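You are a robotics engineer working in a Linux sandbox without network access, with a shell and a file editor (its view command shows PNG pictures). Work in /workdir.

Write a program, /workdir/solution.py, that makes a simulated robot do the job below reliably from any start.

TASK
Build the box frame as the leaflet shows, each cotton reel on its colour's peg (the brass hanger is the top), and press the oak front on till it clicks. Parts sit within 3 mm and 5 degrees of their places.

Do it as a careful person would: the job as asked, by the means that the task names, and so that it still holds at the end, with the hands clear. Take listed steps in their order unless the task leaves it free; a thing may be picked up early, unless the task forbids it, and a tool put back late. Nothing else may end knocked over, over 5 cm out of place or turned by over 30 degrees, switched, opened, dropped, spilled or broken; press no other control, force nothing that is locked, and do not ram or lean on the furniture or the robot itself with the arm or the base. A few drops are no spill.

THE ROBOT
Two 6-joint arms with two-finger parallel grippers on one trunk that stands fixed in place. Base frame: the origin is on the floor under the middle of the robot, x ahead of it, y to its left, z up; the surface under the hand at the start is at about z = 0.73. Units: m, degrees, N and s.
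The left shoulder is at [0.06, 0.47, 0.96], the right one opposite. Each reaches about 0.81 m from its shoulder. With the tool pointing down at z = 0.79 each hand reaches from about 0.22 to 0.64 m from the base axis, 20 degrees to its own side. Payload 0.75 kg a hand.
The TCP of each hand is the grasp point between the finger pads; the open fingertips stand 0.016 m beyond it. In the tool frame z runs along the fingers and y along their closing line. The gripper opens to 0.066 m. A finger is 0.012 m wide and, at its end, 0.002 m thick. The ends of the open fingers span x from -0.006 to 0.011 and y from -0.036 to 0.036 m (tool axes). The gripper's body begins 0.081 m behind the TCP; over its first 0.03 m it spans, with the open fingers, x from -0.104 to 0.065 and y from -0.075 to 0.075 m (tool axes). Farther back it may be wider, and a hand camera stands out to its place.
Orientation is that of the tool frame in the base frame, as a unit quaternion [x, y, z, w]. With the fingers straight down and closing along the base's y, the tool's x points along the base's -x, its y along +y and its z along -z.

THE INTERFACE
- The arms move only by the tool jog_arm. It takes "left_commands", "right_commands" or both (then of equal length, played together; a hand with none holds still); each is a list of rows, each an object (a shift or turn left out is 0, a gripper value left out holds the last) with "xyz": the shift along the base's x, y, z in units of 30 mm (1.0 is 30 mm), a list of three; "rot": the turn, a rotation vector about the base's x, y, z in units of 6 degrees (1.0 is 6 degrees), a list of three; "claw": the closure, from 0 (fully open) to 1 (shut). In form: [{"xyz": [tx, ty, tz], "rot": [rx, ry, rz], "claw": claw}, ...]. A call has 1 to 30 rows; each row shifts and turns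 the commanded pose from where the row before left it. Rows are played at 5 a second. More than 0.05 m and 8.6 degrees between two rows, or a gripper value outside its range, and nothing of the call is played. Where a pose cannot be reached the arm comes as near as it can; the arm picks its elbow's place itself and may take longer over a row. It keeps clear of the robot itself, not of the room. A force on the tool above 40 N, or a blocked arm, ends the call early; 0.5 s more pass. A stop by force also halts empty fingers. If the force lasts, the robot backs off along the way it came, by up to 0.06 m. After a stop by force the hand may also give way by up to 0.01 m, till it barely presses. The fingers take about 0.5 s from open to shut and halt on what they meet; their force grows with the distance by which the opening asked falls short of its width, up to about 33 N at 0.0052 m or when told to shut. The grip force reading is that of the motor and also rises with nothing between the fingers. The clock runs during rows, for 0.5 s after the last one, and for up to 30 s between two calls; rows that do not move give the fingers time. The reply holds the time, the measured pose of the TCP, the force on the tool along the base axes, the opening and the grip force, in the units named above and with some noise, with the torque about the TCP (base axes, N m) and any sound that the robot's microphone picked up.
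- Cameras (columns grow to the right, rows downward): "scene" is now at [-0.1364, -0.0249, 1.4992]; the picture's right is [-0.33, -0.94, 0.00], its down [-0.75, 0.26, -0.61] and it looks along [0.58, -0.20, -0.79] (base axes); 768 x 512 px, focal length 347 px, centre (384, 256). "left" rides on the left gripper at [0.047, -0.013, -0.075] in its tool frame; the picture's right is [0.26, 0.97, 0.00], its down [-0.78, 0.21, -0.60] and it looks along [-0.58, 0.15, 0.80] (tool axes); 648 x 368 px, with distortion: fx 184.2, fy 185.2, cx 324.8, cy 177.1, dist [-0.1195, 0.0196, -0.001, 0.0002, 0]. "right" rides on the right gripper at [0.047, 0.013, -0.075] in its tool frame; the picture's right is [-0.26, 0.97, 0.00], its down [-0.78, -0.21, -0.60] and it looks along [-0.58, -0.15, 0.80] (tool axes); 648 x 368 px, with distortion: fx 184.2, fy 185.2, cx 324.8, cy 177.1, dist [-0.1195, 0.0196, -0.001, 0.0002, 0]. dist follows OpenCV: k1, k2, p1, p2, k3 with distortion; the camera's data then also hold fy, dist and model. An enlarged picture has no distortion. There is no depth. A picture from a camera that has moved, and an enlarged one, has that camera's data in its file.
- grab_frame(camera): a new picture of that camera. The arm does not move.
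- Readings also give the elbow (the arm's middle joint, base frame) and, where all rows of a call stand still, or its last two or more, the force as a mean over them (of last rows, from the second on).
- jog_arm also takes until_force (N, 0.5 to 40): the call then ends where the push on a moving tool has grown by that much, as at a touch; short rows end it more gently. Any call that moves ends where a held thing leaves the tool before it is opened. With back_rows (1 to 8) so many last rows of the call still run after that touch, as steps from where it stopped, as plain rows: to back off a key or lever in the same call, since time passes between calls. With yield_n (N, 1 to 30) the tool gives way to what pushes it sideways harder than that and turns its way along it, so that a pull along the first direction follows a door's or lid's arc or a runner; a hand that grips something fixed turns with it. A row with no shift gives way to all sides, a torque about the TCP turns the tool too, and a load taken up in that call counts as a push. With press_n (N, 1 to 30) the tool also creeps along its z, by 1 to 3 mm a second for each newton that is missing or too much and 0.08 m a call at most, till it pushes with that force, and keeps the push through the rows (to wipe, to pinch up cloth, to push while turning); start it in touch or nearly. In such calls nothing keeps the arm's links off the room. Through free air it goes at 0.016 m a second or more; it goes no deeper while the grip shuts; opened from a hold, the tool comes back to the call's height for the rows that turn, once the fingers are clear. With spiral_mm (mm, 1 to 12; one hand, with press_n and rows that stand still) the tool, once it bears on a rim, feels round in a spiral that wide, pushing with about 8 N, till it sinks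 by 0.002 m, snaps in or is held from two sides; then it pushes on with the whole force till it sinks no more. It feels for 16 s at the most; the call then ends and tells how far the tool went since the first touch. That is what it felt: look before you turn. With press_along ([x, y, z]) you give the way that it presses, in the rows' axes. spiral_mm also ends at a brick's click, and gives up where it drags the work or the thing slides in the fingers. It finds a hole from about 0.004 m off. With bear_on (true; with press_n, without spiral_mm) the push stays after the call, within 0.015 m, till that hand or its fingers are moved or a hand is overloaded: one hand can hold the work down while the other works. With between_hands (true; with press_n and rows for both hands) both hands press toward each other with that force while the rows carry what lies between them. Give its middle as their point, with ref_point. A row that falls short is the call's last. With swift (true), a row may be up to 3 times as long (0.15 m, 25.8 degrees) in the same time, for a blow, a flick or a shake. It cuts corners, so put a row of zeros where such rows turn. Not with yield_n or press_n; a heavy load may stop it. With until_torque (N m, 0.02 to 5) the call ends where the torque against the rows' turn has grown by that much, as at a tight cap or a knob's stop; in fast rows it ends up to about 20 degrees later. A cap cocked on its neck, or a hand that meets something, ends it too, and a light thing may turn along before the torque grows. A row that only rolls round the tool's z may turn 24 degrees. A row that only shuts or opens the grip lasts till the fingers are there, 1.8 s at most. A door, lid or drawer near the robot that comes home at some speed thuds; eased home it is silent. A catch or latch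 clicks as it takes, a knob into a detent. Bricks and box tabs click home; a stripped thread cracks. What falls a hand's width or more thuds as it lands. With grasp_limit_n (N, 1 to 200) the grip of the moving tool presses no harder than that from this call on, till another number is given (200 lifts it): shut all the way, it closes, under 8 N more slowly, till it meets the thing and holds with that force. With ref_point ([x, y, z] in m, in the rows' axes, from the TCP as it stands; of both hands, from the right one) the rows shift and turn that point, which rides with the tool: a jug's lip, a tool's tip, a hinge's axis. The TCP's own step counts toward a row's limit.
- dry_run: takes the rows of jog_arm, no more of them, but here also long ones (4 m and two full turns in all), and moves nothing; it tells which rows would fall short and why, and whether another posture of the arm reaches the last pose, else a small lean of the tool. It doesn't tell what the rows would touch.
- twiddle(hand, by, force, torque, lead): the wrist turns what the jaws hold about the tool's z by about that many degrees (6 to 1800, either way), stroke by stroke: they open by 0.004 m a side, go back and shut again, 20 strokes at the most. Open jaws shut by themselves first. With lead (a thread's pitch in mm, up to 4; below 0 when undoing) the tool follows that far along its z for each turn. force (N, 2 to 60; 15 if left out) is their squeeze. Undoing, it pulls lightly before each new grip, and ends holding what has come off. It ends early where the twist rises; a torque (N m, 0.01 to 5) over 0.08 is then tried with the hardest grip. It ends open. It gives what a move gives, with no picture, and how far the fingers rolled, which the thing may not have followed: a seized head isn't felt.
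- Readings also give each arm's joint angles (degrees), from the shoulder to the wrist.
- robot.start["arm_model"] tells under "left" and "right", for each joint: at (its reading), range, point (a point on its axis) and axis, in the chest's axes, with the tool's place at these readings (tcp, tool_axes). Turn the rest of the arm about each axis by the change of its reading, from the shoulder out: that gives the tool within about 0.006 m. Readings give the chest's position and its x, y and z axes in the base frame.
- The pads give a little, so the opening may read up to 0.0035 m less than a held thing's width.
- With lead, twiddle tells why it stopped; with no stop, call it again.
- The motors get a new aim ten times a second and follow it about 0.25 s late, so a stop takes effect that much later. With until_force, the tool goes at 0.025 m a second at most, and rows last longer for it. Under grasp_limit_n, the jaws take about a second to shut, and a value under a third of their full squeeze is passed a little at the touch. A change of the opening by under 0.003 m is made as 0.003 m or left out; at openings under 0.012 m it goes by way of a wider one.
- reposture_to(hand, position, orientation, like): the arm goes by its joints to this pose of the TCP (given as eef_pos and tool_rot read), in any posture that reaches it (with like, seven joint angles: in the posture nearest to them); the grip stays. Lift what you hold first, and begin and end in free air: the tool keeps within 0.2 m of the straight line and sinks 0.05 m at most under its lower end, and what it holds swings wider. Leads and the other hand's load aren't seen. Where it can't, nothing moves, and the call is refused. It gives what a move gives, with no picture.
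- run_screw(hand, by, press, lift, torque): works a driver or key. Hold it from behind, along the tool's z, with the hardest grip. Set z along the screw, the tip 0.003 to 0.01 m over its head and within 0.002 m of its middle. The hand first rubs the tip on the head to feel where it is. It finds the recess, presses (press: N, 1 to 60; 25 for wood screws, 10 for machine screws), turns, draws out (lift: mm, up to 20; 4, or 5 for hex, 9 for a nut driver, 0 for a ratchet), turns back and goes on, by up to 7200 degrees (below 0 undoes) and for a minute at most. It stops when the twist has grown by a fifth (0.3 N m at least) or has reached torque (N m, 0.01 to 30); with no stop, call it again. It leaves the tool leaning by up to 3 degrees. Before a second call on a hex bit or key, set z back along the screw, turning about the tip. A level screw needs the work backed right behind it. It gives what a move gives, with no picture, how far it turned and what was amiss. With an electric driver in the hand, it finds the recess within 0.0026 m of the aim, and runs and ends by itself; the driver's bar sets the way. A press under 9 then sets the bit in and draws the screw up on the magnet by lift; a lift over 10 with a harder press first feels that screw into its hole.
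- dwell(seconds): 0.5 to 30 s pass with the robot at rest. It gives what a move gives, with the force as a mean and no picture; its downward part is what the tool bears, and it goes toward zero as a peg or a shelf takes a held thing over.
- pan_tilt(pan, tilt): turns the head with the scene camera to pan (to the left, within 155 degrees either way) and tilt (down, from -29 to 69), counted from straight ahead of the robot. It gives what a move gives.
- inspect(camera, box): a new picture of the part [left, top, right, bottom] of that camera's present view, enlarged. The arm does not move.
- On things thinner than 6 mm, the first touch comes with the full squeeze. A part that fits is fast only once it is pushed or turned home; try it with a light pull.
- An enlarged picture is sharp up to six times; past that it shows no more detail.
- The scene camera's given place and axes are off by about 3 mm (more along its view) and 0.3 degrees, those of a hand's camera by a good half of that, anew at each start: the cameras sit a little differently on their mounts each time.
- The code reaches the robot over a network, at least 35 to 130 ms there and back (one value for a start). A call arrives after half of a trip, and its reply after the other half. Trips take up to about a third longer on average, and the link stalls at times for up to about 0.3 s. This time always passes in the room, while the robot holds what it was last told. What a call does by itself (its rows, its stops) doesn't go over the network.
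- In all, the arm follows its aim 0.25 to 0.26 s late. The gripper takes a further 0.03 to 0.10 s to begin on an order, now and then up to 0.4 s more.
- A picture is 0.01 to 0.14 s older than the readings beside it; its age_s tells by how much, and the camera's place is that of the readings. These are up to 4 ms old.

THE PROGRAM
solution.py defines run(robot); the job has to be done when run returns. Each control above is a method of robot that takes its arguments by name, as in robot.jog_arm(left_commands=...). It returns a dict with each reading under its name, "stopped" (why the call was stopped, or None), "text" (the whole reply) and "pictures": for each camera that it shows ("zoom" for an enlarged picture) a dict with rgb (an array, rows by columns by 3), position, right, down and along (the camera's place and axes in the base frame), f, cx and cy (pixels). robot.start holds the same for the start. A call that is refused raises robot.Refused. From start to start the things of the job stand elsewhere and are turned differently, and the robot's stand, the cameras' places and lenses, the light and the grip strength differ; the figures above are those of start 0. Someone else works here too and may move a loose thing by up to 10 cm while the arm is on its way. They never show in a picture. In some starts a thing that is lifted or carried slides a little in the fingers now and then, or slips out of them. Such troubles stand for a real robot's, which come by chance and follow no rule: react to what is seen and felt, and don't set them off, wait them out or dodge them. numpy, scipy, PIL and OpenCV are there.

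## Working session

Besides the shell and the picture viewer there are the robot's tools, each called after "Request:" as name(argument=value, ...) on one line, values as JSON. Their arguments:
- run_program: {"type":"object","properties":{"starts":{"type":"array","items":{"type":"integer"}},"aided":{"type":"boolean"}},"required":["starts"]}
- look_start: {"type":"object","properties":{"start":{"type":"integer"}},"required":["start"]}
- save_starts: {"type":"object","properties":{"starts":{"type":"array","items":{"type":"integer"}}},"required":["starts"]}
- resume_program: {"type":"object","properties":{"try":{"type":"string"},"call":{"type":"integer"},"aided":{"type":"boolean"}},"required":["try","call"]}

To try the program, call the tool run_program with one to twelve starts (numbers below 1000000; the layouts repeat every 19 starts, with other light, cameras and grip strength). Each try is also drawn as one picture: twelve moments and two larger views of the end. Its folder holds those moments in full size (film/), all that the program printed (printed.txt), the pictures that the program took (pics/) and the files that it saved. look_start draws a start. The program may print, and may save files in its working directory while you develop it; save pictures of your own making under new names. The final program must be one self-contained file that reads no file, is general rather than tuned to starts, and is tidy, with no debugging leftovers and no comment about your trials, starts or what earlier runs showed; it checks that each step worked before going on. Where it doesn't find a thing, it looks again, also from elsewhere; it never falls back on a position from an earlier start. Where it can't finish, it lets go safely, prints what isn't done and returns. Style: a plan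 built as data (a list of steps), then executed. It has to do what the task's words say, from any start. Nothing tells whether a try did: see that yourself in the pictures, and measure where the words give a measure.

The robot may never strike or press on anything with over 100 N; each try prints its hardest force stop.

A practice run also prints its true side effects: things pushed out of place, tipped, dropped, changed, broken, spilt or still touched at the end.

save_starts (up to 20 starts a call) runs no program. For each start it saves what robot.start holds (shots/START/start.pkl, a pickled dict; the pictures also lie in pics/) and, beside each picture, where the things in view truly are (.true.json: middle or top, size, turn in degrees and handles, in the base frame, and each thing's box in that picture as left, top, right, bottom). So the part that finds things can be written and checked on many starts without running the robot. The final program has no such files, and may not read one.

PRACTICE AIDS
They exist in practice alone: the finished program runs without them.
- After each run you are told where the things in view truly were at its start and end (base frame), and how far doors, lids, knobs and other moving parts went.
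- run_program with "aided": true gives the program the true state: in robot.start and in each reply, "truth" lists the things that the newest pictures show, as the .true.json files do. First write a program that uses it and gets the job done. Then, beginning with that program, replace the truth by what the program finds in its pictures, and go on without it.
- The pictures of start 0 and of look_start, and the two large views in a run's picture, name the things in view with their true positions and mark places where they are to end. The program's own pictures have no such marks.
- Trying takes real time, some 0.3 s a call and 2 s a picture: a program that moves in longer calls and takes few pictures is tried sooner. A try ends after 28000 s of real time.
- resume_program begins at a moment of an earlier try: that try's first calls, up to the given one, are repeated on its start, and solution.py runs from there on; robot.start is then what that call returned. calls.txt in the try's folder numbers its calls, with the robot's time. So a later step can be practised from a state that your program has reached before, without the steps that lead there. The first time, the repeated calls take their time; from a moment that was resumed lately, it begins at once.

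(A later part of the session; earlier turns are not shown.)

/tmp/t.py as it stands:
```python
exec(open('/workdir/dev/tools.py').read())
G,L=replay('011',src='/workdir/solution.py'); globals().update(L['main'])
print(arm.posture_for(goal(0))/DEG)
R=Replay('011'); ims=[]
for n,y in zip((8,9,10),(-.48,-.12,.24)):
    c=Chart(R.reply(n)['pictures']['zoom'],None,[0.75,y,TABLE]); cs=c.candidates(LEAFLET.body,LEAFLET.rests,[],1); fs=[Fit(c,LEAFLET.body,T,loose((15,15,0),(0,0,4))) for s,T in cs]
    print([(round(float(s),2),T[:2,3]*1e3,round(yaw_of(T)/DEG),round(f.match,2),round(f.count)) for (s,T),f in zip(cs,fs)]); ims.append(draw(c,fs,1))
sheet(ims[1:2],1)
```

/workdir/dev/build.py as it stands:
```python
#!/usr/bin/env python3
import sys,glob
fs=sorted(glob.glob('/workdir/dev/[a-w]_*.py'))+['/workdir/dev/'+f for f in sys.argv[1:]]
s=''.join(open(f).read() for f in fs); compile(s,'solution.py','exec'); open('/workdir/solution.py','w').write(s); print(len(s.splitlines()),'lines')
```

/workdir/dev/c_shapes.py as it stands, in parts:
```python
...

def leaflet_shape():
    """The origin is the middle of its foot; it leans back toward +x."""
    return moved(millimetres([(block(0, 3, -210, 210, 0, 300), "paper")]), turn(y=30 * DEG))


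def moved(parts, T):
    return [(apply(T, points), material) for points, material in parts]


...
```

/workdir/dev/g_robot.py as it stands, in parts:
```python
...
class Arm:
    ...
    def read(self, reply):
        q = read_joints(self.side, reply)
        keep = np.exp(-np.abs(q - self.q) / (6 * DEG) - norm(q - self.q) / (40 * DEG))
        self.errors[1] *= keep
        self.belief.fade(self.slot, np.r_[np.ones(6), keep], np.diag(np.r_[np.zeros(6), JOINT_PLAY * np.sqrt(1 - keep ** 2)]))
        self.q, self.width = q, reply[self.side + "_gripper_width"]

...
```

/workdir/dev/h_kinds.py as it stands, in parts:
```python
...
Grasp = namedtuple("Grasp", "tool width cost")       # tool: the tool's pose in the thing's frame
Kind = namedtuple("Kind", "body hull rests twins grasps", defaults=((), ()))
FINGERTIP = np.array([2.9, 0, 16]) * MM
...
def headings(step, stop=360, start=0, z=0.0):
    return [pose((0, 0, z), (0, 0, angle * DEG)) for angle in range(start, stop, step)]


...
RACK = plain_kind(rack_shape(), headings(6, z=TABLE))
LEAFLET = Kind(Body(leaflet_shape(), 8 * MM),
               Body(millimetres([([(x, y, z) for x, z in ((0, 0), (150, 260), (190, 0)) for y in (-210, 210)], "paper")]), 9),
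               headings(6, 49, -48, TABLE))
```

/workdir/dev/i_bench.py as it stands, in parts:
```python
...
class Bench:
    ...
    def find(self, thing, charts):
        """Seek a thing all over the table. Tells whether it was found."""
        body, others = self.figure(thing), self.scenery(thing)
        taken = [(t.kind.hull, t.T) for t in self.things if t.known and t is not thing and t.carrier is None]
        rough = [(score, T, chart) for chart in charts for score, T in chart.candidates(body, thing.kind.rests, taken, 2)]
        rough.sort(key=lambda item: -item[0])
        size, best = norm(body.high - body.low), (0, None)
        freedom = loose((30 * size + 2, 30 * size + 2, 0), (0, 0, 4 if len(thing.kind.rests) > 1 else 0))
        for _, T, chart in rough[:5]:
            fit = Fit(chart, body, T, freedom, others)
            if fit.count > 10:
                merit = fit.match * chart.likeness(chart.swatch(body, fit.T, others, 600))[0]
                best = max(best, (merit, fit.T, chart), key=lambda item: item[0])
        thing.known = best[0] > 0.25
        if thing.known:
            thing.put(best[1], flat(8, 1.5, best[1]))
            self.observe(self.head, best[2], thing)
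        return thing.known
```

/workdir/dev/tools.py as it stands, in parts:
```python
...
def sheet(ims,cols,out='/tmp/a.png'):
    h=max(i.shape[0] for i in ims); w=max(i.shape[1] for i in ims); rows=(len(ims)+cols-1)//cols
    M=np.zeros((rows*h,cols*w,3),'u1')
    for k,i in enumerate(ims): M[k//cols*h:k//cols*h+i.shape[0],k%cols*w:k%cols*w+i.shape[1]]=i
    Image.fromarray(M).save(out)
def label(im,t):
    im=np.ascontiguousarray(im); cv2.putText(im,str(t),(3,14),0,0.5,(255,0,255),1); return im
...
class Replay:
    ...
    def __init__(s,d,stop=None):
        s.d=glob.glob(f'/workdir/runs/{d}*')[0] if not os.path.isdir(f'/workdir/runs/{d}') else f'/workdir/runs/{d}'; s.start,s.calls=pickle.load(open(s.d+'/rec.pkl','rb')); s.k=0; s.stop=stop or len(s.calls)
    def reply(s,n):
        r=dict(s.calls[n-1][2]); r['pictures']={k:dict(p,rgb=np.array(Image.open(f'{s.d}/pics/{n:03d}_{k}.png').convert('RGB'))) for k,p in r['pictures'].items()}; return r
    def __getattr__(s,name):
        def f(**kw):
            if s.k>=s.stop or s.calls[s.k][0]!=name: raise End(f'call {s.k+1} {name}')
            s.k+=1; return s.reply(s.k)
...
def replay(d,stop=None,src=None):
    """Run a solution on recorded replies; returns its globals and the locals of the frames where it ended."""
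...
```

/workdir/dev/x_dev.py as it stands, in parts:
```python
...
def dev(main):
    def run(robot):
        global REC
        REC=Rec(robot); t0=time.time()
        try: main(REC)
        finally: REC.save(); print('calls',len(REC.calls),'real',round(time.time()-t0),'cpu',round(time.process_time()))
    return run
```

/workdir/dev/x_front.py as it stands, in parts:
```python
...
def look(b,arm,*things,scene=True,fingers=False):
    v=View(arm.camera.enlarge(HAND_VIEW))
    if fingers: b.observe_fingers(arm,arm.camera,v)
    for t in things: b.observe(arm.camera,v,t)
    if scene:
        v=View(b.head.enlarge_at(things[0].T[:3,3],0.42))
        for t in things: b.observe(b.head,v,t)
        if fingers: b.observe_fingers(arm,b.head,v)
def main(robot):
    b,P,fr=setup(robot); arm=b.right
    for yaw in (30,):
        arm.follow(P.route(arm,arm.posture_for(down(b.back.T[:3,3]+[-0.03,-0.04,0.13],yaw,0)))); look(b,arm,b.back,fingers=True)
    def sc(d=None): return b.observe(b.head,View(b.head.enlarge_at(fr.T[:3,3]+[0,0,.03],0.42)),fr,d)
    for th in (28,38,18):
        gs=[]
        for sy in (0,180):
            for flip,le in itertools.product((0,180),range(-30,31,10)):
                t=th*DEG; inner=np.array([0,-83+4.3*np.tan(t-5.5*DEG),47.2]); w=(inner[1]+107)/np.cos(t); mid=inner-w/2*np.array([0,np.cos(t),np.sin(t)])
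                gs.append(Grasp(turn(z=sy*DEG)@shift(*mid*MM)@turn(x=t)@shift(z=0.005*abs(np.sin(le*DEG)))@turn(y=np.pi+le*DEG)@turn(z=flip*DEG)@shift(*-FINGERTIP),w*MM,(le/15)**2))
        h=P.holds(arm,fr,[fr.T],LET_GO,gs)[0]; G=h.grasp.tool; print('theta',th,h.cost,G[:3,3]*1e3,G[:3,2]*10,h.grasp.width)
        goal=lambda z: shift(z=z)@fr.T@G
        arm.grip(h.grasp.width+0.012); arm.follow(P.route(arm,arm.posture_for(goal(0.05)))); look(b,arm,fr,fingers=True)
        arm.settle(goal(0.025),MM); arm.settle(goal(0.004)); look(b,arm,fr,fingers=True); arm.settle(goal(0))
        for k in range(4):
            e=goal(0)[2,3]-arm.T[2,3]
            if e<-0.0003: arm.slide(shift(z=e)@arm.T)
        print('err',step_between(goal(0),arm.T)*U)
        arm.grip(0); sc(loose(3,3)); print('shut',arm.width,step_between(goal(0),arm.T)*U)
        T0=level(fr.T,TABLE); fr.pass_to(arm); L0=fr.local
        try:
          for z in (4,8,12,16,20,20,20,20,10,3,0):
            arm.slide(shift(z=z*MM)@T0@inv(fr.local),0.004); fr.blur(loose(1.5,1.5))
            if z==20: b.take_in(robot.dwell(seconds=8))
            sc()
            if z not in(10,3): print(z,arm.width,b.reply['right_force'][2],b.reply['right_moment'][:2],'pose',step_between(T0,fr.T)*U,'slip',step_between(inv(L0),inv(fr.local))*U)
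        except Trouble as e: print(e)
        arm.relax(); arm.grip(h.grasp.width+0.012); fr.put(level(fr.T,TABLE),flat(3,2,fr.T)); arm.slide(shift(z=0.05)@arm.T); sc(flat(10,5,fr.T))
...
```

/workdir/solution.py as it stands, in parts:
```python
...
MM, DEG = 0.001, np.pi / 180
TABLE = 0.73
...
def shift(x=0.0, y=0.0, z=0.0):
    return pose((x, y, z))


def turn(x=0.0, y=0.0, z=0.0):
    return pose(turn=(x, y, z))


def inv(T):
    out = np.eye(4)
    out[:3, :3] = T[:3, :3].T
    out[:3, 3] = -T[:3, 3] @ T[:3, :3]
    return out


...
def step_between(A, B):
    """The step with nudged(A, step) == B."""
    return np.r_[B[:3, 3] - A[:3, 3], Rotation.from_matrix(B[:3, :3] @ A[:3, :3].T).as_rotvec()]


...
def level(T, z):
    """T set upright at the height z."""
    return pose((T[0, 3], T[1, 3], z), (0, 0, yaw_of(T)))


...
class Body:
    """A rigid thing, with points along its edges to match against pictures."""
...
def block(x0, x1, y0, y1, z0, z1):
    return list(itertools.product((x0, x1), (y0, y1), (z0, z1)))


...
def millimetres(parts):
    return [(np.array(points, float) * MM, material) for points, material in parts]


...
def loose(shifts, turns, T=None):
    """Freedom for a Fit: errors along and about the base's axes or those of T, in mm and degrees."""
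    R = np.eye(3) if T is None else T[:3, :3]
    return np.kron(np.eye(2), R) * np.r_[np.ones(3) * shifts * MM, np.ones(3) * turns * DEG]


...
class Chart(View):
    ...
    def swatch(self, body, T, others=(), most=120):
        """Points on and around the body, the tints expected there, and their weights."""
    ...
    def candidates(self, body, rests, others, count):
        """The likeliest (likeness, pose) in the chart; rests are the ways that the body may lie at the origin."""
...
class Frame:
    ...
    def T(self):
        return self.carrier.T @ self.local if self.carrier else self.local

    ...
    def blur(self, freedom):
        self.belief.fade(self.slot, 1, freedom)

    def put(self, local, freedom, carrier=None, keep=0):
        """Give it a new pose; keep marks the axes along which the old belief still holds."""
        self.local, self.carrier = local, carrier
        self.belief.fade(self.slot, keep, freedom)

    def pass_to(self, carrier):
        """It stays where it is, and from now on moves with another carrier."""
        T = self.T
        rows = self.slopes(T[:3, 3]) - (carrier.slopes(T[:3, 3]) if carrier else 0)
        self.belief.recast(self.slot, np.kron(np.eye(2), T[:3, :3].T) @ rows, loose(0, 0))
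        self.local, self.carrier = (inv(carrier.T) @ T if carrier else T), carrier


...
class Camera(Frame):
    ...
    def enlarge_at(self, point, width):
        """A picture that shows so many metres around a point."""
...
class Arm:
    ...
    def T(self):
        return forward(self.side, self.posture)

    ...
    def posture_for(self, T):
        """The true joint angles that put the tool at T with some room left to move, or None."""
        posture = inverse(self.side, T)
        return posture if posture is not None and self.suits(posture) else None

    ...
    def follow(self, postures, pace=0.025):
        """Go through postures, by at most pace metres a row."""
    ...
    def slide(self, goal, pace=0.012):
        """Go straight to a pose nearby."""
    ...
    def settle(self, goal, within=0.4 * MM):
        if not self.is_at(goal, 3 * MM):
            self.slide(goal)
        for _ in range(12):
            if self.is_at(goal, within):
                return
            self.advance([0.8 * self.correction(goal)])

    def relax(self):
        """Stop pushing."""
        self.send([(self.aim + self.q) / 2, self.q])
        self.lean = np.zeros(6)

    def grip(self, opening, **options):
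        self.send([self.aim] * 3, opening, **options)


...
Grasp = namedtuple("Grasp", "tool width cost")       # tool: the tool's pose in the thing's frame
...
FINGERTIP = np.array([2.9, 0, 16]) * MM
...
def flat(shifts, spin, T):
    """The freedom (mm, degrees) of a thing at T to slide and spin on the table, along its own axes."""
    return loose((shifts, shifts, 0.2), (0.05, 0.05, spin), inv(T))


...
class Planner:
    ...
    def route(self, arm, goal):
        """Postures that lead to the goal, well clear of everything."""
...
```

View /tmp/a.png

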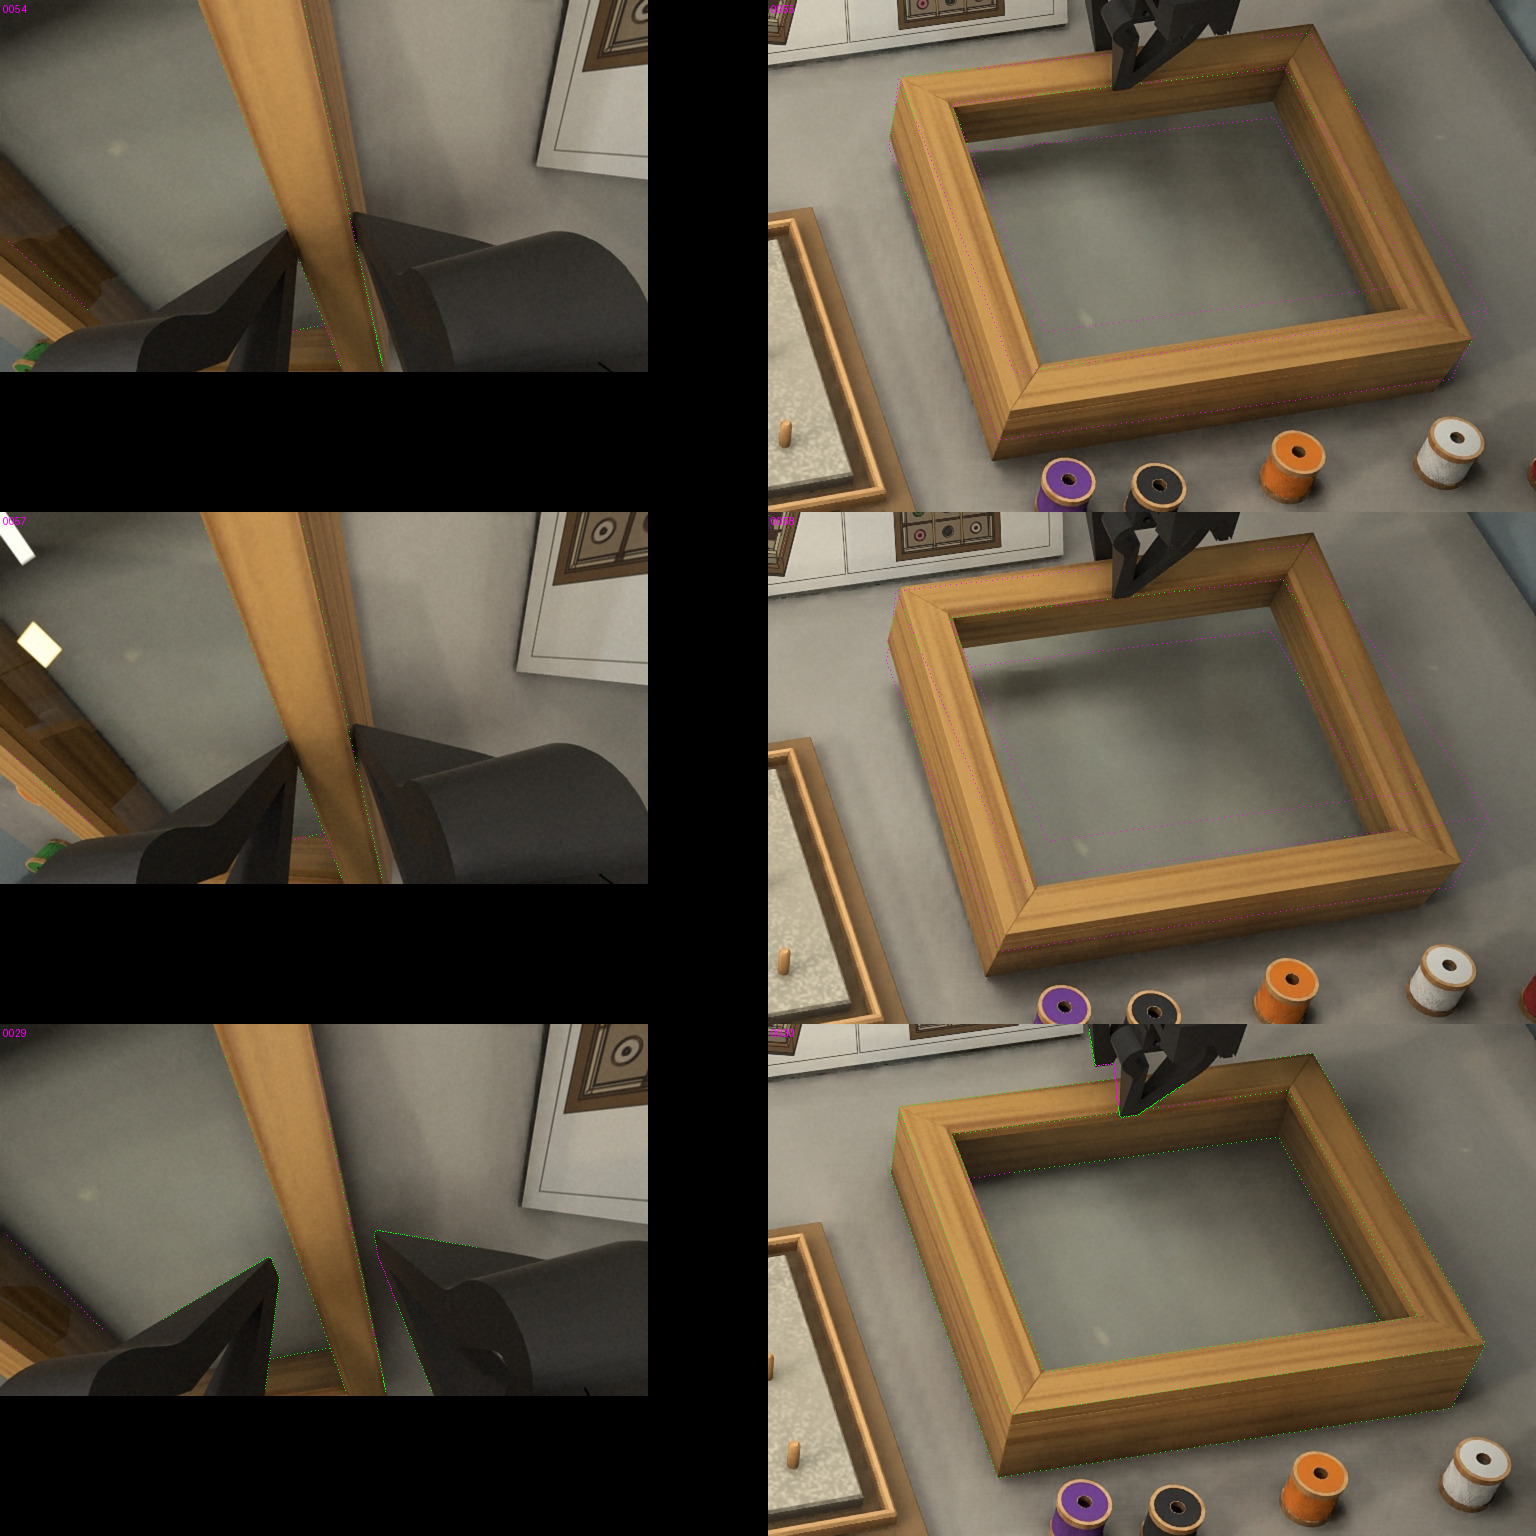

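```bash
cd /workdir; rm -f /tmp/a.png; sed -i 's/{n:03d}_{k}/{n+1:03d}_{k}/' dev/tools.py; echo "if os.path.exists('/tmp/a.png'): os.remove('/tmp/a.png')" >> dev/tools.py; python3 /tmp/t.py 2>&1 | tail -8
```

```text
           ~~~~~~~~~~~~~~~~~~^^^^^^^^^^^^^^^^^^^^^^^^^^^^^^^^^^^^^^^^^^^^^^^^^^^^
  File "/workdir/solution.py", line 1124, in f
    r=getattr(s.r,name)(**kw); s.calls.append((name,kw,{**r,'pictures':{k:{a:b for a,b in p.items() if a!='rgb'} for k,p in r['pictures'].items()}}))
  File "<string>", line 45, in f
  File "<string>", line 41, in reply
    fp = builtins.open(filename, "rb")
FileNotFoundError: [Errno 2] No such file or directory: '/workdir/runs/011_start5/pics/010_zoom.png'
```

View /tmp/a.png

```text
The path /tmp/a.png does not exist. Please provide a valid path.
```

```bash
cd /workdir; ls runs/011_start5/pics/*.png | xargs -n1 basename | tr '\n' ' '; echo; ls runs/010_start5/pics/*.png | xargs -n1 basename | tr '\n' ' '; df -h /workdir | tail -1
```

```text
000_left.png 000_right.png 000_scene.png 005_scene.png 006_zoom.png 007_zoom.png 008_zoom.png 009_zoom.png 011_zoom.png 012_zoom.png 015_zoom.png 016_zoom.png 
000_left.png 000_right.png 000_scene.png 005_scene.png 006_zoom.png 007_zoom.png 008_zoom.png 009_zoom.png 011_zoom.png 012_zoom.png 015_zoom.png 016_zoom.png 018_zoom.png 019_zoom.png 022_zoom.png 023_zoom.png 027_zoom.png 028_zoom.png 035_zoom.png 036_zoom.png 053_zoom.png 054_zoom.png 057_zoom.png 058_zoom.png 060_zoom.png 061_zoom.png 063_zoom.png 064_zoom.png 067_zoom.png 068_zoom.png /dev/vda        252G  1.8G   80G   3% /
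```

```bash
cd /workdir; python3 - <<'E'
s=open('dev/tools.py').read()
s=s.replace("f'{s.d}/pics/{n+1:03d}_{k}.png'","s.files[n]").replace("s.stop=stop or len(s.calls)","s.stop=stop or len(s.calls)\n        fs=sorted((f for f in glob.glob(s.d+'/pics/*.png') if '/000_' not in f[-16:]),key=lambda f:int(os.path.basename(f).split('_')[0])); s.files=dict(zip([k+1 for k,c in enumerate(s.calls) if c[2]['pictures']],fs))")
open('dev/tools.py','w').write(s)
E
python3 /tmp/t.py 2>&1 | tail -8
```

```text
MISSING leaflet
theta 28 1.0229097019117317 [  8.2 101.5  54.3] [-3.4 -4.4 -8.3] 0.029198922480468768
calls 13 real 22 cpu 29
END call 14 jog_arm
[ 39.7  19.6 135.6 -67.8  35.7  13.2]
[(0.33, array([ 882., -660.]), -36, np.float64(0.07), 10), (0.35, array([ 786., -300.]), 12, np.float64(0.35), 62)]
[(0.38, array([ 630., -276.]), 36, np.float64(0.17), 25), (0.34, array([522.,  60.]), 30, np.float64(0.1), 21)]
[(0.38, array([486.,  96.]), 6, np.float64(0.21), 39), (0.43, array([546., 264.]), 48, np.float64(0.1), 22)]
```

View /tmp/a.png

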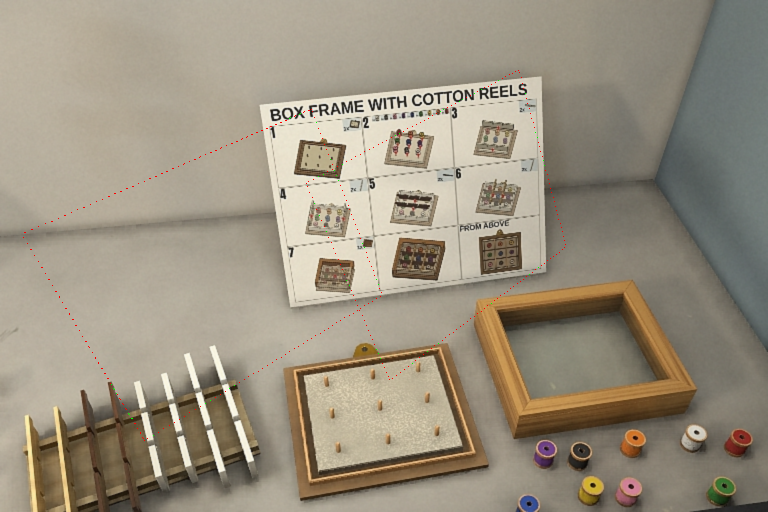

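```bash
cd /workdir; python3 - <<'E'
s=open('dev/c_shapes.py').read()
a=s.index('def leaflet_shape'); b=s.index('def moved')
s=s[:a]+'''def leaflet_shape():
    """The sheet, then its title and figures. The origin is the middle of its foot; it leans back toward +x."""
    figures = [block(-0.5, 0, y - 32, y + 32, z - 28, z + 28) for y in (-135, 0, 135) for z in (45, 212)]
    parts = [(block(0, 3, -210, 210, 0, 300), "paper"), (block(-0.5, 0, -190, 195, 268, 288), "table")]
    return moved(millimetres(parts + [(points, "rack") for points in figures]), turn(y=30 * DEG))


'''+s[b:]
open('dev/c_shapes.py','w').write(s)
s=open('dev/h_kinds.py').read()
s=s.replace('"body hull rests twins grasps", defaults=((), ()))','"body hull rests twins grasps pattern", defaults=((), (), None))').replace("Body(leaflet_shape(), 8 * MM)","Body(leaflet_shape()[:1], 8 * MM)").replace("headings(6, 49, -48, TABLE))","headings(5, 46, -45, TABLE), pattern=Body(leaflet_shape(), 9))")
open('dev/h_kinds.py','w').write(s)
s=open('dev/i_bench.py').read()
s=s.replace('''        taken = [''','''        pattern = thing.kind.pattern or body
        taken = [''').replace("chart.candidates(body,","chart.candidates(pattern,").replace("chart.swatch(body, fit.T","chart.swatch(pattern, fit.T")
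open('dev/i_bench.py','w').write(s)
E
dev/build.py x_dev.py x_front.py; python3 -c "
exec(open('/workdir/dev/tools.py').read())
G,L=replay('011',src='/workdir/solution.py')"; grep leaflet /tmp/rp/log.txt
```

```text
1205 lines
theta 28 1.020254086739265 [  8.2 101.5  54.3] [-3.4 -4.4 -8.3] 0.029198922480468768
calls 13 real 22 cpu 29
END call 14 jog_arm
[10]    fit scene leaflet  0.96 n138 [-1.7 -0.3  1.9 -0.1 -0.1 -0.2] *
[10] leaflet [ 660.1 -166.4  730.2] 2.7190120668488733
```

Request:
run_program(starts=[5], aided=true)

```text
start 5: the program ran to its end; ended at 139 s after 112 calls; force stops 1, the hardest at 50 N; side effects: none; picture: runs/012_start5/film.png
truly, at the start (base frame, m): box frame back middle [0.435, -0.069, 0.749], turned -87.0 degrees; long lining strip middle [0.443, 0.125, 0.757], turned 15.0 degrees; long lining strip middle [0.434, 0.16, 0.757], turned 15.0 degrees; short lining strip middle [0.424, 0.195, 0.757], turned 15.0 degrees; short lining strip middle [0.415, 0.23, 0.757], turned 15.0 degrees; long divider middle [0.406, 0.265, 0.752], turned 15.0 degrees; long divider middle [0.397, 0.299, 0.752], turned 15.0 degrees; short divider middle [0.387, 0.334, 0.752], turned 15.0 degrees; short divider middle [0.378, 0.369, 0.752], turned 15.0 degrees; red cotton reel middle [0.304, -0.527, 0.744], turned -116.0 degrees; orange cotton reel middle [0.322, -0.39, 0.744], turned -97.0 degrees; yellow cotton reel middle [0.263, -0.313, 0.744], turned -82.0 degrees; green cotton reel middle [0.239, -0.472, 0.744], turned -102.0 degrees; blue cotton reel middle [0.249, -0.228, 0.744], turned -122.0 degrees; purple cotton reel middle [0.322, -0.272, 0.744], turned -89.0 degrees; pink cotton reel middle [0.255, -0.358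, 0.744], turned 1.0 degrees
truly, at the end (base frame, m): box frame back middle [0.435, -0.069, 0.749], turned -87.0 degrees; long lining strip middle [0.443, 0.125, 0.757], turned 15.0 degrees; long lining strip middle [0.434, 0.16, 0.757], turned 15.0 degrees; short lining strip middle [0.424, 0.195, 0.757], turned 15.0 degrees; short lining strip middle [0.415, 0.23, 0.757], turned 15.0 degrees; long divider middle [0.406, 0.265, 0.752], turned 15.0 degrees; long divider middle [0.397, 0.299, 0.752], turned 15.0 degrees; short divider middle [0.387, 0.334, 0.752], turned 15.0 degrees; short divider middle [0.378, 0.369, 0.752], turned 15.0 degrees; red cotton reel middle [0.304, -0.527, 0.744], turned -116.0 degrees; orange cotton reel middle [0.322, -0.39, 0.744], turned -97.0 degrees; yellow cotton reel middle [0.263, -0.313, 0.744], turned -82.0 degrees; green cotton reel middle [0.239, -0.472, 0.744], turned -102.0 degrees; blue cotton reel middle [0.249, -0.228, 0.744], turned -122.0 degrees; purple cotton reel middle [0.322, -0.272, 0.744], turned -89.0 degrees; pink cotton reel middle [0.255, -0.358, 0.744], turned 1.0 degrees
theta 28 1.0195448089477042 [  8.2 101.5  54.3] [-3.4 -4.4 -8.3] 0.029198922480468768
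err [-0.1  0.1 -0.4  0.1  0.2  0.1]
shut 0.0291 [ 0.3  0.1 -0.1 -0.1  0.2  0.2]
4 0.0285 -10.1 [0.21, 0.44] pose [-1.2 -0.8 -0.4 -0.   0.1 -0.4] slip [0.  0.6 2.2 0.5 0.2 0.6]
the right arm was stopped: stopped in row 4 (right hand): the held thing left the tool; the commanded pose is now the measured one
theta 38 3.5339029862885454 [  5.6 103.6  49.5] [-1.7 -6.1 -7.8] 0.03393278835229861
err [ 0.1 -0.1  0.   0.3  0.4 -0.1]
shut 0.0334 [1.1 0.3 1.2 0.  0.1 0.4]
the right arm was stopped: stopped in row 3 (right hand): the force on the tool passed its limit at 50 N (the readings are from after the stop); the commanded pose is now the measured one
theta 18 0.9252563482538605 [ 5.6 99.5 58.5] [-1.7 -3.  -9.4] 0.0262374387029809
err [ 0.4  0.  -0.3  0.1  0.   0. ]
shut 0.0262 [ 0.6 -0.  -0.2  0.1  0.2  0.4]
4 0.0262 -12.9 [0.31, 0.12] pose [-0.4 -0.2 -0.2 -0.1  0.  -0.1] slip [-0.  -0.   0.4  0.1 -0.   0.1]
8 0.0262 -13.9 [0.27, 0.15] pose [-4.5 -2.4  2.8 -0.1  1.5 -1. ] slip [-0.3  0.1  0.3 -0.6  0.2  0.6]
12 0.0266 -11.5 [-0.29, 0.51] pose [-2.5  0.3 12.8  0.3  1.7 -0.6] slip [-1.7 -1.5 -2.9 -2.5  0.5  1.1]
16 0.0211 -7.0 [-0.04, 0.34] pose [-0.9  0.5 13.4  0.3  1.3 -0.2] slip [-2.1 -1.4 -1.4 -3.8  0.8  1.5]
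the right arm was stopped: stopped in row 1 (right hand): the held thing left the tool; the commanded pose is now the measured one
calls 112 real 95 cpu 29
```

```bash
cd /workdir; cat > /tmp/t.py <<'E'
exec(open('/workdir/dev/tools.py').read())
R=Replay('012'); ims=[]
for n,(nm,kw,r) in enumerate(R.calls,1):
    if nm=='jog_arm' and 'right_commands' in kw:
        if kw['right_commands'][0].get('claw')==1: on=True
        if kw['right_commands'][0].get('claw',1)<1 or n<5: on=False
        if on: print(n,r['t'],r['right_gripper_width'],r['right_grasp_force'],r['right_force'],r['right_moment'],r['right_joint angles'],r['right_eef_pos'])
    if nm=='inspect' and n>13 and on: ims.append(label(R.reply(n)['pictures']['zoom']['rgb'][150:512,250:768],n))
sheet(ims,3)
R=Replay('010')
for n,(nm,kw,r) in enumerate(R.calls,1):
    if nm=='jog_arm' and n>42: print(n,r['t'],r['right_gripper_width'],r['right_force'],r['right_moment'],r['right_joint angles'],r['right_eef_pos'])
E
python3 /tmp/t.py 2>&1 | tail -38
```

```text
43 70.6 0.0291 32.6 [-5.3, -5.6, 3.9] [0.4, 0.58, 0.1] [41.3, 19.4, 0.0, 136.1, -70.5, 34.8, 15.1] [0.3664, -0.3436, 0.7852]
45 72.0 0.0285 33.3 [-1.2, -0.9, -10.1] [0.21, 0.44, 0.25] [41.4, 18.9, 0.0, 136.1, -69.1, 35.0, 13.4] [0.3649, -0.3438, 0.7872]
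47 74.3 0.0 19.2 [0.0, 0.5, -0.1] [0.0, -0.02, 0.06] [41.4, 16.6, 0.0, 136.1, -67.9, 36.0, 12.0] [0.3682, -0.343, 0.7999]
48 75.3 0.0 19.3 [0.4, -0.4, 0.8] [0.0, -0.01, 0.07] [41.4, 16.6, 0.0, 136.1, -67.9, 36.0, 12.0] [0.3682, -0.343, 0.7999]
64 92.0 0.0334 31.1 [-4.7, -1.7, 12.0] [-0.03, 0.59, 0.04] [37.9, 19.6, 0.0, 143.5, -109.3, 29.6, 52.4] [0.3742, -0.3437, 0.779]
66 94.2 0.0 25.8 [-0.9, -1.7, 1.6] [-0.06, -0.07, -0.1] [38.1, 16.8, 0.0, 143.6, -106.4, 29.7, 50.4] [0.3777, -0.3418, 0.7934]
67 95.2 0.0 25.7 [-1.3, -1.1, 1.7] [-0.05, -0.03, -0.13] [38.1, 16.8, 0.0, 143.6, -106.4, 29.7, 50.4] [0.3776, -0.3415, 0.7935]
98 127.2 0.0262 32.4 [-4.7, -2.9, 0.8] [-0.05, 0.14, 0.07] [29.0, 18.7, 0.0, 127.5, -41.9, 26.7, -25.6] [0.4066, -0.3461, 0.7904]
100 128.5 0.0262 33.4 [5.1, 1.0, -12.9] [0.31, 0.12, 0.31] [29.0, 18.7, 0.0, 127.5, -41.6, 26.9, -25.8] [0.4062, -0.3461, 0.7906]
102 130.1 0.0262 32.8 [1.8, 0.0, -13.9] [0.27, 0.15, 0.23] [29.1, 17.6, 0.0, 127.4, -39.3, 28.3, -28.1] [0.404, -0.3475, 0.796]
104 131.6 0.0266 33.6 [12.0, 6.0, -11.5] [-0.29, 0.51, -0.26] [29.1, 16.4, 0.0, 127.9, -41.6, 27.7, -26.9] [0.4076, -0.347, 0.8032]
106 133.5 0.0211 1.6 [3.2, 4.1, -7.0] [-0.04, 0.34, -0.13] [29.4, 15.9, 0.0, 128.9, -45.6, 26.6, -23.4] [0.4084, -0.347, 0.8048]
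108 134.7 0.0 26.1 [-2.5, -2.0, 0.5] [0.14, -0.1, 0.12] [29.4, 15.5, 0.0, 128.9, -45.4, 26.6, -23.9] [0.409, -0.3462, 0.8071]
109 135.7 0.0 25.9 [0.0, 0.7, 1.7] [-0.11, 0.06, -0.1] [29.4, 15.5, 0.0, 128.9, -46.0, 26.6, -23.2] [0.4096, -0.3465, 0.8072]
43 72.8 0.0398 [18.9, 4.7, 5.9] [0.11, 0.62, -0.07] [14.0, 43.7, 0.0, 75.0, -4.3, 59.8, 103.7] [0.5666, -0.3576, 0.7924]
44 74.2 0.0237 [9.5, 1.8, 2.8] [0.26, -0.25, 0.01] [14.0, 43.7, 0.0, 75.0, -4.4, 59.9, 103.7] [0.566, -0.3578, 0.7925]
47 76.1 0.0237 [3.6, 0.2, -10.3] [0.11, -0.74, 0.03] [14.0, 43.6, 0.0, 75.0, -4.4, 61.5, 103.7] [0.561, -0.359, 0.7927]
50 78.1 0.024 [2.8, 0.7, -13.2] [0.07, -0.8, 0.05] [14.0, 42.6, 0.0, 75.0, -4.4, 63.3, 103.6] [0.5581, -0.3601, 0.8025]
53 80.1 0.0242 [-2.1, -0.5, -12.7] [0.03, -0.69, 0.06] [14.0, 41.1, 0.0, 74.8, -4.3, 65.2, 103.4] [0.5567, -0.3604, 0.8172]
56 82.1 0.0243 [1.0, 1.3, -11.3] [0.01, -0.61, 0.05] [14.0, 39.7, 0.0, 73.8, -4.3, 67.3, 103.1] [0.5579, -0.3602, 0.8339]
59 84.4 0.0 [4.3, 1.3, 1.0] [-0.03, 0.32, -0.09] [14.0, 38.2, 0.0, 72.3, -4.5, 70.0, 103.6] [0.5601, -0.361, 0.8545]
```

View /tmp/a.png

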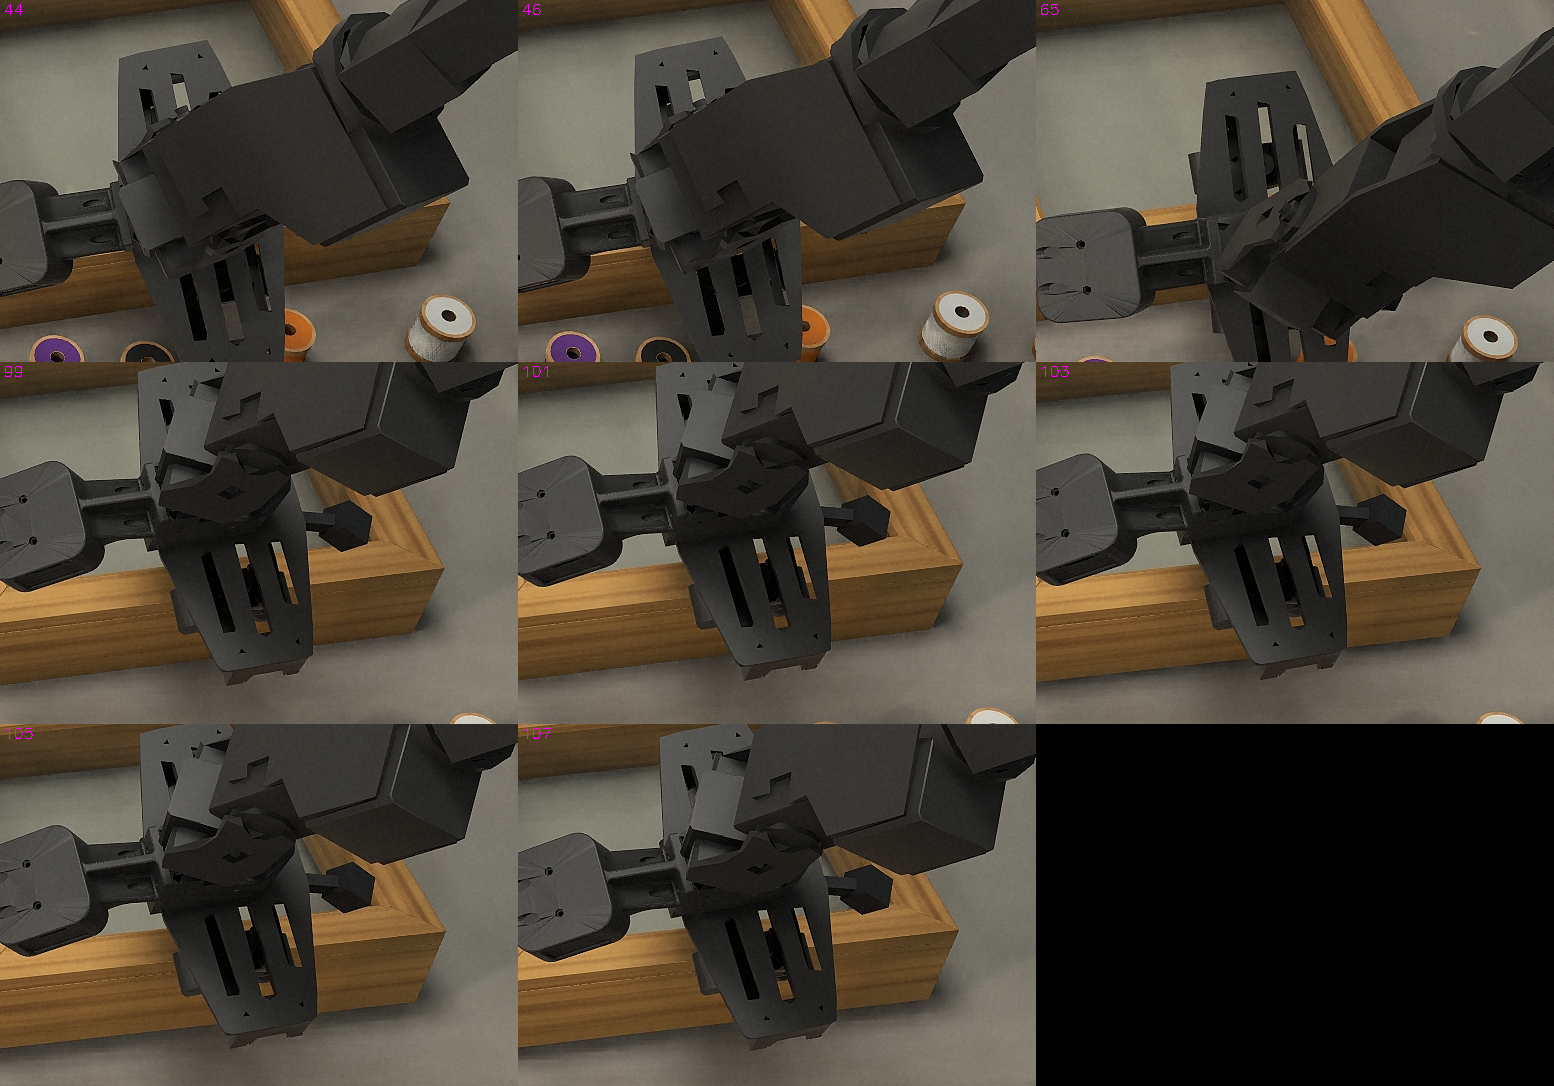

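```bash
cd /workdir; python3 - <<'E'
s=open('dev/x_front.py').read()
a=s.index("    for th in (28")
s=s[:a]+'''    for th in (10,20,30,42):
        t=th*DEG; inner=np.array([0,-98+5*np.tan(t-5.5*DEG),46.5]); w=(inner[1]+122)/np.cos(t); mid=inner-w/2*np.array([0,np.cos(t),np.sin(t)])
        gs=[Grasp(turn(z=sy*DEG)@shift(*mid*MM)@turn(x=t)@turn(y=np.pi)@turn(z=flip*DEG)@shift(*-FINGERTIP),w*MM,0) for sy in (90,270) for flip in (0,180)]
        g=max(gs,key=lambda g:(fr.T@g.tool)[1,3]+0.01*(fr.T@g.tool)[0,0]); G=g.tool; print('theta',th,round(w,1))
        goal=lambda z: shift(z=z)@fr.T@G
        arm.grip(g.width+0.008); arm.follow(P.route(arm,arm.posture_for(goal(0.05)))); look(b,arm,fr,fingers=True)
        arm.settle(goal(0.025),MM); arm.settle(goal(0.004)); look(b,arm,fr,fingers=True); arm.settle(goal(0.001)); arm.grip(g.width+0.002)
        for k in range(3): arm.slide(shift(z=-0.002)@arm.T)
        print('err',step_between(goal(0),arm.T)*U)
        arm.grip(0); sc(loose(3,3)); print('shut',arm.width,step_between(goal(0),arm.T)*U); b.head.enlarge_at(arm.T[:3,3],0.1)
        T0=level(fr.T,TABLE); fr.pass_to(arm); L0=fr.local; A0=arm.T
        try:
          for z in (2,3,4,6,8,10,10,10,10,10,6,10,6,3,0):
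            arm.slide(shift(z=z*MM)@A0,0.002); fr.blur(loose(1.5,1.5)); sc()
            print(z,b.reply['t'],arm.width,b.reply['right_force'][2],b.reply['right_moment'][:2],'pose',(step_between(T0,fr.T)*U)[2:5],'slip',(step_between(inv(L0),inv(fr.local))*U)[[2,3,4]])
        except Trouble as e: print(str(e)[40:90])
        arm.relax(); arm.grip(g.width+0.012); fr.put(level(fr.T,TABLE),flat(3,2,fr.T)); arm.slide(shift(z=0.05)@arm.T); sc(flat(10,5,fr.T))
run=dev(main)
'''
open('dev/x_front.py','w').write(s)
E
dev/build.py x_dev.py x_front.py; python3 -c "
exec(open('/workdir/dev/tools.py').read())
G,L=replay('011',src='/workdir/solution.py')"
```

```text
1198 lines
theta 10 24.8
calls 13 real 20 cpu 27
END call 14 jog_arm
```

Request:
run_program(starts=[24], aided=true)

```text
start 24: the program ran to its end; ended at 216 s after 211 calls; force stops 0; side effects: none; picture: runs/013_start24/film.png
truly, at the start (base frame, m): box frame back middle [0.435, -0.069, 0.749], turned -87.0 degrees; long lining strip middle [0.443, 0.125, 0.757], turned 15.0 degrees; long lining strip middle [0.434, 0.16, 0.757], turned 15.0 degrees; short lining strip middle [0.424, 0.195, 0.757], turned 15.0 degrees; short lining strip middle [0.415, 0.23, 0.757], turned 15.0 degrees; long divider middle [0.406, 0.265, 0.752], turned 15.0 degrees; long divider middle [0.397, 0.299, 0.752], turned 15.0 degrees; short divider middle [0.387, 0.334, 0.752], turned 15.0 degrees; short divider middle [0.378, 0.369, 0.752], turned 15.0 degrees; red cotton reel middle [0.304, -0.527, 0.744], turned -116.0 degrees; orange cotton reel middle [0.322, -0.39, 0.744], turned -97.0 degrees; yellow cotton reel middle [0.263, -0.313, 0.744], turned -82.0 degrees; green cotton reel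 middle [0.239, -0.472, 0.744], turned -102.0 degrees; blue cotton reel middle [0.249, -0.228, 0.744], turned -122.0 degrees; purple cotton reel middle [0.322, -0.272, 0.744], turned -89.0 degrees; pink cotton reel middle [0.255, -0.358, 0.744], turned 1.0 degrees
truly, at the end (base frame, m): box frame back middle [0.435, -0.069, 0.749], turned -87.0 degrees; long lining strip middle [0.443, 0.125, 0.757], turned 15.0 degrees; long lining strip middle [0.434, 0.16, 0.757], turned 15.0 degrees; short lining strip middle [0.424, 0.195, 0.757], turned 15.0 degrees; short lining strip middle [0.415, 0.23, 0.757], turned 15.0 degrees; long divider middle [0.406, 0.265, 0.752], turned 15.0 degrees; long divider middle [0.397, 0.299, 0.752], turned 15.0 degrees; short divider middle [0.387, 0.334, 0.752], turned 15.0 degrees; short divider middle [0.378, 0.369, 0.752], turned 15.0 degrees; red cotton reel middle [0.304, -0.527, 0.744], turned -116.0 degrees; orange cotton reel middle [0.322, -0.39, 0.744], turned -97.0 degrees; yellow cotton reel middle [0.263, -0.313, 0.744], turned -82.0 degrees; green cotton reel middle [0.239, -0.472, 0.744], turned -102.0 degrees; blue cotton reel middle [0.249, -0.228, 0.744], turned -122.0 degrees; purple cotton reel middle [0.322, -0.272, 0.744], turned -89.0 degrees; pink cotton reel middle [0.255, -0.358, 0.744], turned 1.0 degrees
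 slip [-0.  -0.4  2.7]
10 81.7 0.0251 0.1 [0.3, -0.21] pose [6.  2.4 0.3] slip [ 0.3 -0.6  2.1]
6 83.4 0.0248 -0.5 [0.27, -0.09] pose [1.4 0.6 0.2] slip [1.1 0.2 0.8]
10 85.2 0.0248 -8.6 [0.15, 0.07] pose [3.1 1.1 0.2] slip [1.  0.3 1.5]
6 86.7 0.0248 -6.8 [-0.11, 0.38] pose [2.8 1.1 0.2] slip [1.4 0.  1.2]
3 88.2 0.0248 0.7 [-0.26, 0.25] pose [1.7 0.7 0.2] slip [ 1.7 -0.3  0.5]
0 89.9 0.0244 2.5 [-0.25, 0.3] pose [0.5 0.4 0.1] slip [ 1.7 -0.8 -0.1]
theta 20 26.9
err [ 0.5 -0.6 -2.7 -0.2 -0.2 -0.3]
shut 0.0277 [ 0.8 -0.8 -2.8 -0.2 -0.2 -0.2]
2 122.0 0.0277 -1.5 [-0.05, 0.22] pose [-0.2  0.   0.1] slip [ 0.1  0.4 -0. ]
3 123.5 0.0277 -6.9 [0.68, -0.07] pose [-0.2  0.1  0. ] slip [0.  0.3 0.1]
4 125.2 0.0277 -7.5 [0.34, 0.02] pose [-0.2  0.1  0. ] slip [0.1 0.3 0.1]
6 127.1 0.0277 -11.8 [0.74, -0.14] pose [0.5 0.2 0.1] slip [0.  0.2 0.3]
8 129.0 0.0277 -12.4 [0.83, -0.2] pose [4.8 1.3 0.3] slip [-1.   0.2  1.6]
10 130.5 0.0277 -11.6 [0.27, 0.08] pose [7.8 2.6 0.2] slip [-1.4  0.   2.8]
10 131.8 0.0277 -3.9 [0.22, 0.21] pose [7.5 2.6 0.2] slip [-0.9 -0.2  2.4]
10 133.1 0.0277 -2.8 [0.76, -0.19] pose [8.1 2.9 0.2] slip [-1.2 -0.4  2.7]
10 134.6 0.0277 0.0 [0.15, 0.33] pose [7.5 2.6 0.2] slip [-0.9 -0.4  2.6]
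10 135.9 0.0274 -0.8 [0.29, -0.11] pose [6.9 2.4 0.2] slip [-0.6 -0.3  2.3]
6 137.6 0.0271 1.2 [0.01, 0.21] pose [5.  1.5 0.1] slip [0.4 0.2 1.5]
10 139.1 0.0271 -0.7 [0.4, 0.11] pose [5.2 1.6 0.1] slip [0.2 0.1 1.7]
6 140.6 0.0271 0.9 [0.09, 0.35] pose [3.  0.7 0.1] slip [1.  0.1 1. ]
3 142.1 0.0267 2.0 [0.05, 0.27] pose [1.2 0.2 0.1] slip [ 2.  -0.2  0.2]
0 143.6 0.0267 4.7 [0.1, 0.35] pose [-0.   0.1  0. ] slip [ 2.7 -0.5 -0.1]
theta 30 30.3
err [ 0.4 -0.7 -2.3  0.  -0.2  0.2]
shut 0.0314 [ 0.7 -0.9 -2.2 -0.  -0.2  0.2]
2 168.9 0.0307 -2.5 [0.82, -0.26] pose [ 1.4 -1.  -0. ] slip [ 1.4  0.2 -1. ]
3 170.4 0.0307 -5.3 [0.8, -0.01] pose [ 0.  0. -0.] slip [0.8 0.2 0.1]
4 171.8 0.0304 -5.9 [0.63, -0.04] pose [ 0.3  0.1 -0. ] slip [1.2 0.2 0.4]
6 173.6 0.0287 -6.9 [0.63, -0.24] pose [ 0.7  0.1 -0. ] slip [4.1 0.7 0.6]
8 175.1 0.0274 -4.5 [0.2, -0.01] pose [-0.1  0.   0. ] slip [7.  0.3 0.2]
w 3 (right hand): the held thing left the tool; th
theta 42 37.3
err [ 1.1 -0.7 -0.1 -0.  -0.3 -0.1]
shut 0.037 [ 1.2 -0.8  0.1 -0.1 -0.3 -0. ]
2 208.2 0.036 -0.6 [0.9, -0.29] pose [ 1.2 -1.3  0.1] slip [ 2.   0.1 -1.4]
3 209.7 0.0353 -3.5 [0.93, 0.03] pose [ 3.4 -2.3  0.2] slip [ 2.9 -0.2 -2.3]
w 3 (right hand): the held thing left the tool; th
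calls 211 real 172 cpu 35
```

```bash
cd /workdir; head -13 runs/013_start24/printed.txt; cat > /tmp/t.py <<'E'
exec(open('/workdir/dev/tools.py').read())
R=Replay('013'); ims=[]
for n,(nm,kw,r) in enumerate(R.calls,1):
    if nm=='inspect' and kw['box'][2]-kw['box'][0]<130: ims.append(label(cv2.resize(R.reply(n)['pictures']['zoom']['rgb'][190:340,300:470],None,fx=2.4,fy=2.4,interpolation=2),n))
sheet(ims,4)
E
python3 /tmp/t.py 2>&1 | tail -38
```

```text
theta 10 24.8
err [ 1.6  0.6 -0.7  0.3 -0.5 -0.1]
shut 0.0248 [ 1.8  0.6 -0.8  0.3 -0.5 -0. ]
2 67.5 0.0248 -2.7 [0.12, 0.06] pose [-0.4  0.1  0.1] slip [0.2 0.  0.1]
3 69.0 0.0248 -7.8 [0.45, -0.39] pose [-0.3  0.1  0.1] slip [0.1 0.1 0. ]
4 70.4 0.0248 -9.8 [0.53, -0.39] pose [-0.3  0.1  0.1] slip [0.2 0.7 0.2]
6 72.3 0.0248 -12.6 [0.59, -0.12] pose [0.2 0.2 0.1] slip [0.2 0.7 0.5]
8 74.2 0.0251 -11.9 [0.43, 0.06] pose [4.5 1.6 0.2] slip [-0.4 -0.2  1.9]
10 75.7 0.0251 -10.5 [-0.01, 0.19] pose [6.8 2.7 0.3] slip [-0.1 -0.4  2.5]
10 77.1 0.0251 -4.5 [0.46, -0.29] pose [7.  2.8 0.3] slip [-0.1 -0.4  2.6]
10 78.6 0.0251 -0.9 [-0.12, 0.38] pose [6.9 2.8 0.3] slip [-0.  -0.5  2.5]
10 80.1 0.0251 -1.2 [0.39, -0.14] pose [7.3 3.  0.3] slip [-0.  -0.4  2.7]
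10 81.7 0.0251 0.1 [0.3, -0.21] pose [6.  2.4 0.3] slip [ 0.3 -0.6  2.1]
```

View /tmp/a.png

```text
read_image /tmp/a.png failed: ret.returncode=1, ret.stderr=b'convert: the picture is 1632x5400 pixels; each side may be at most 4096\n'
```

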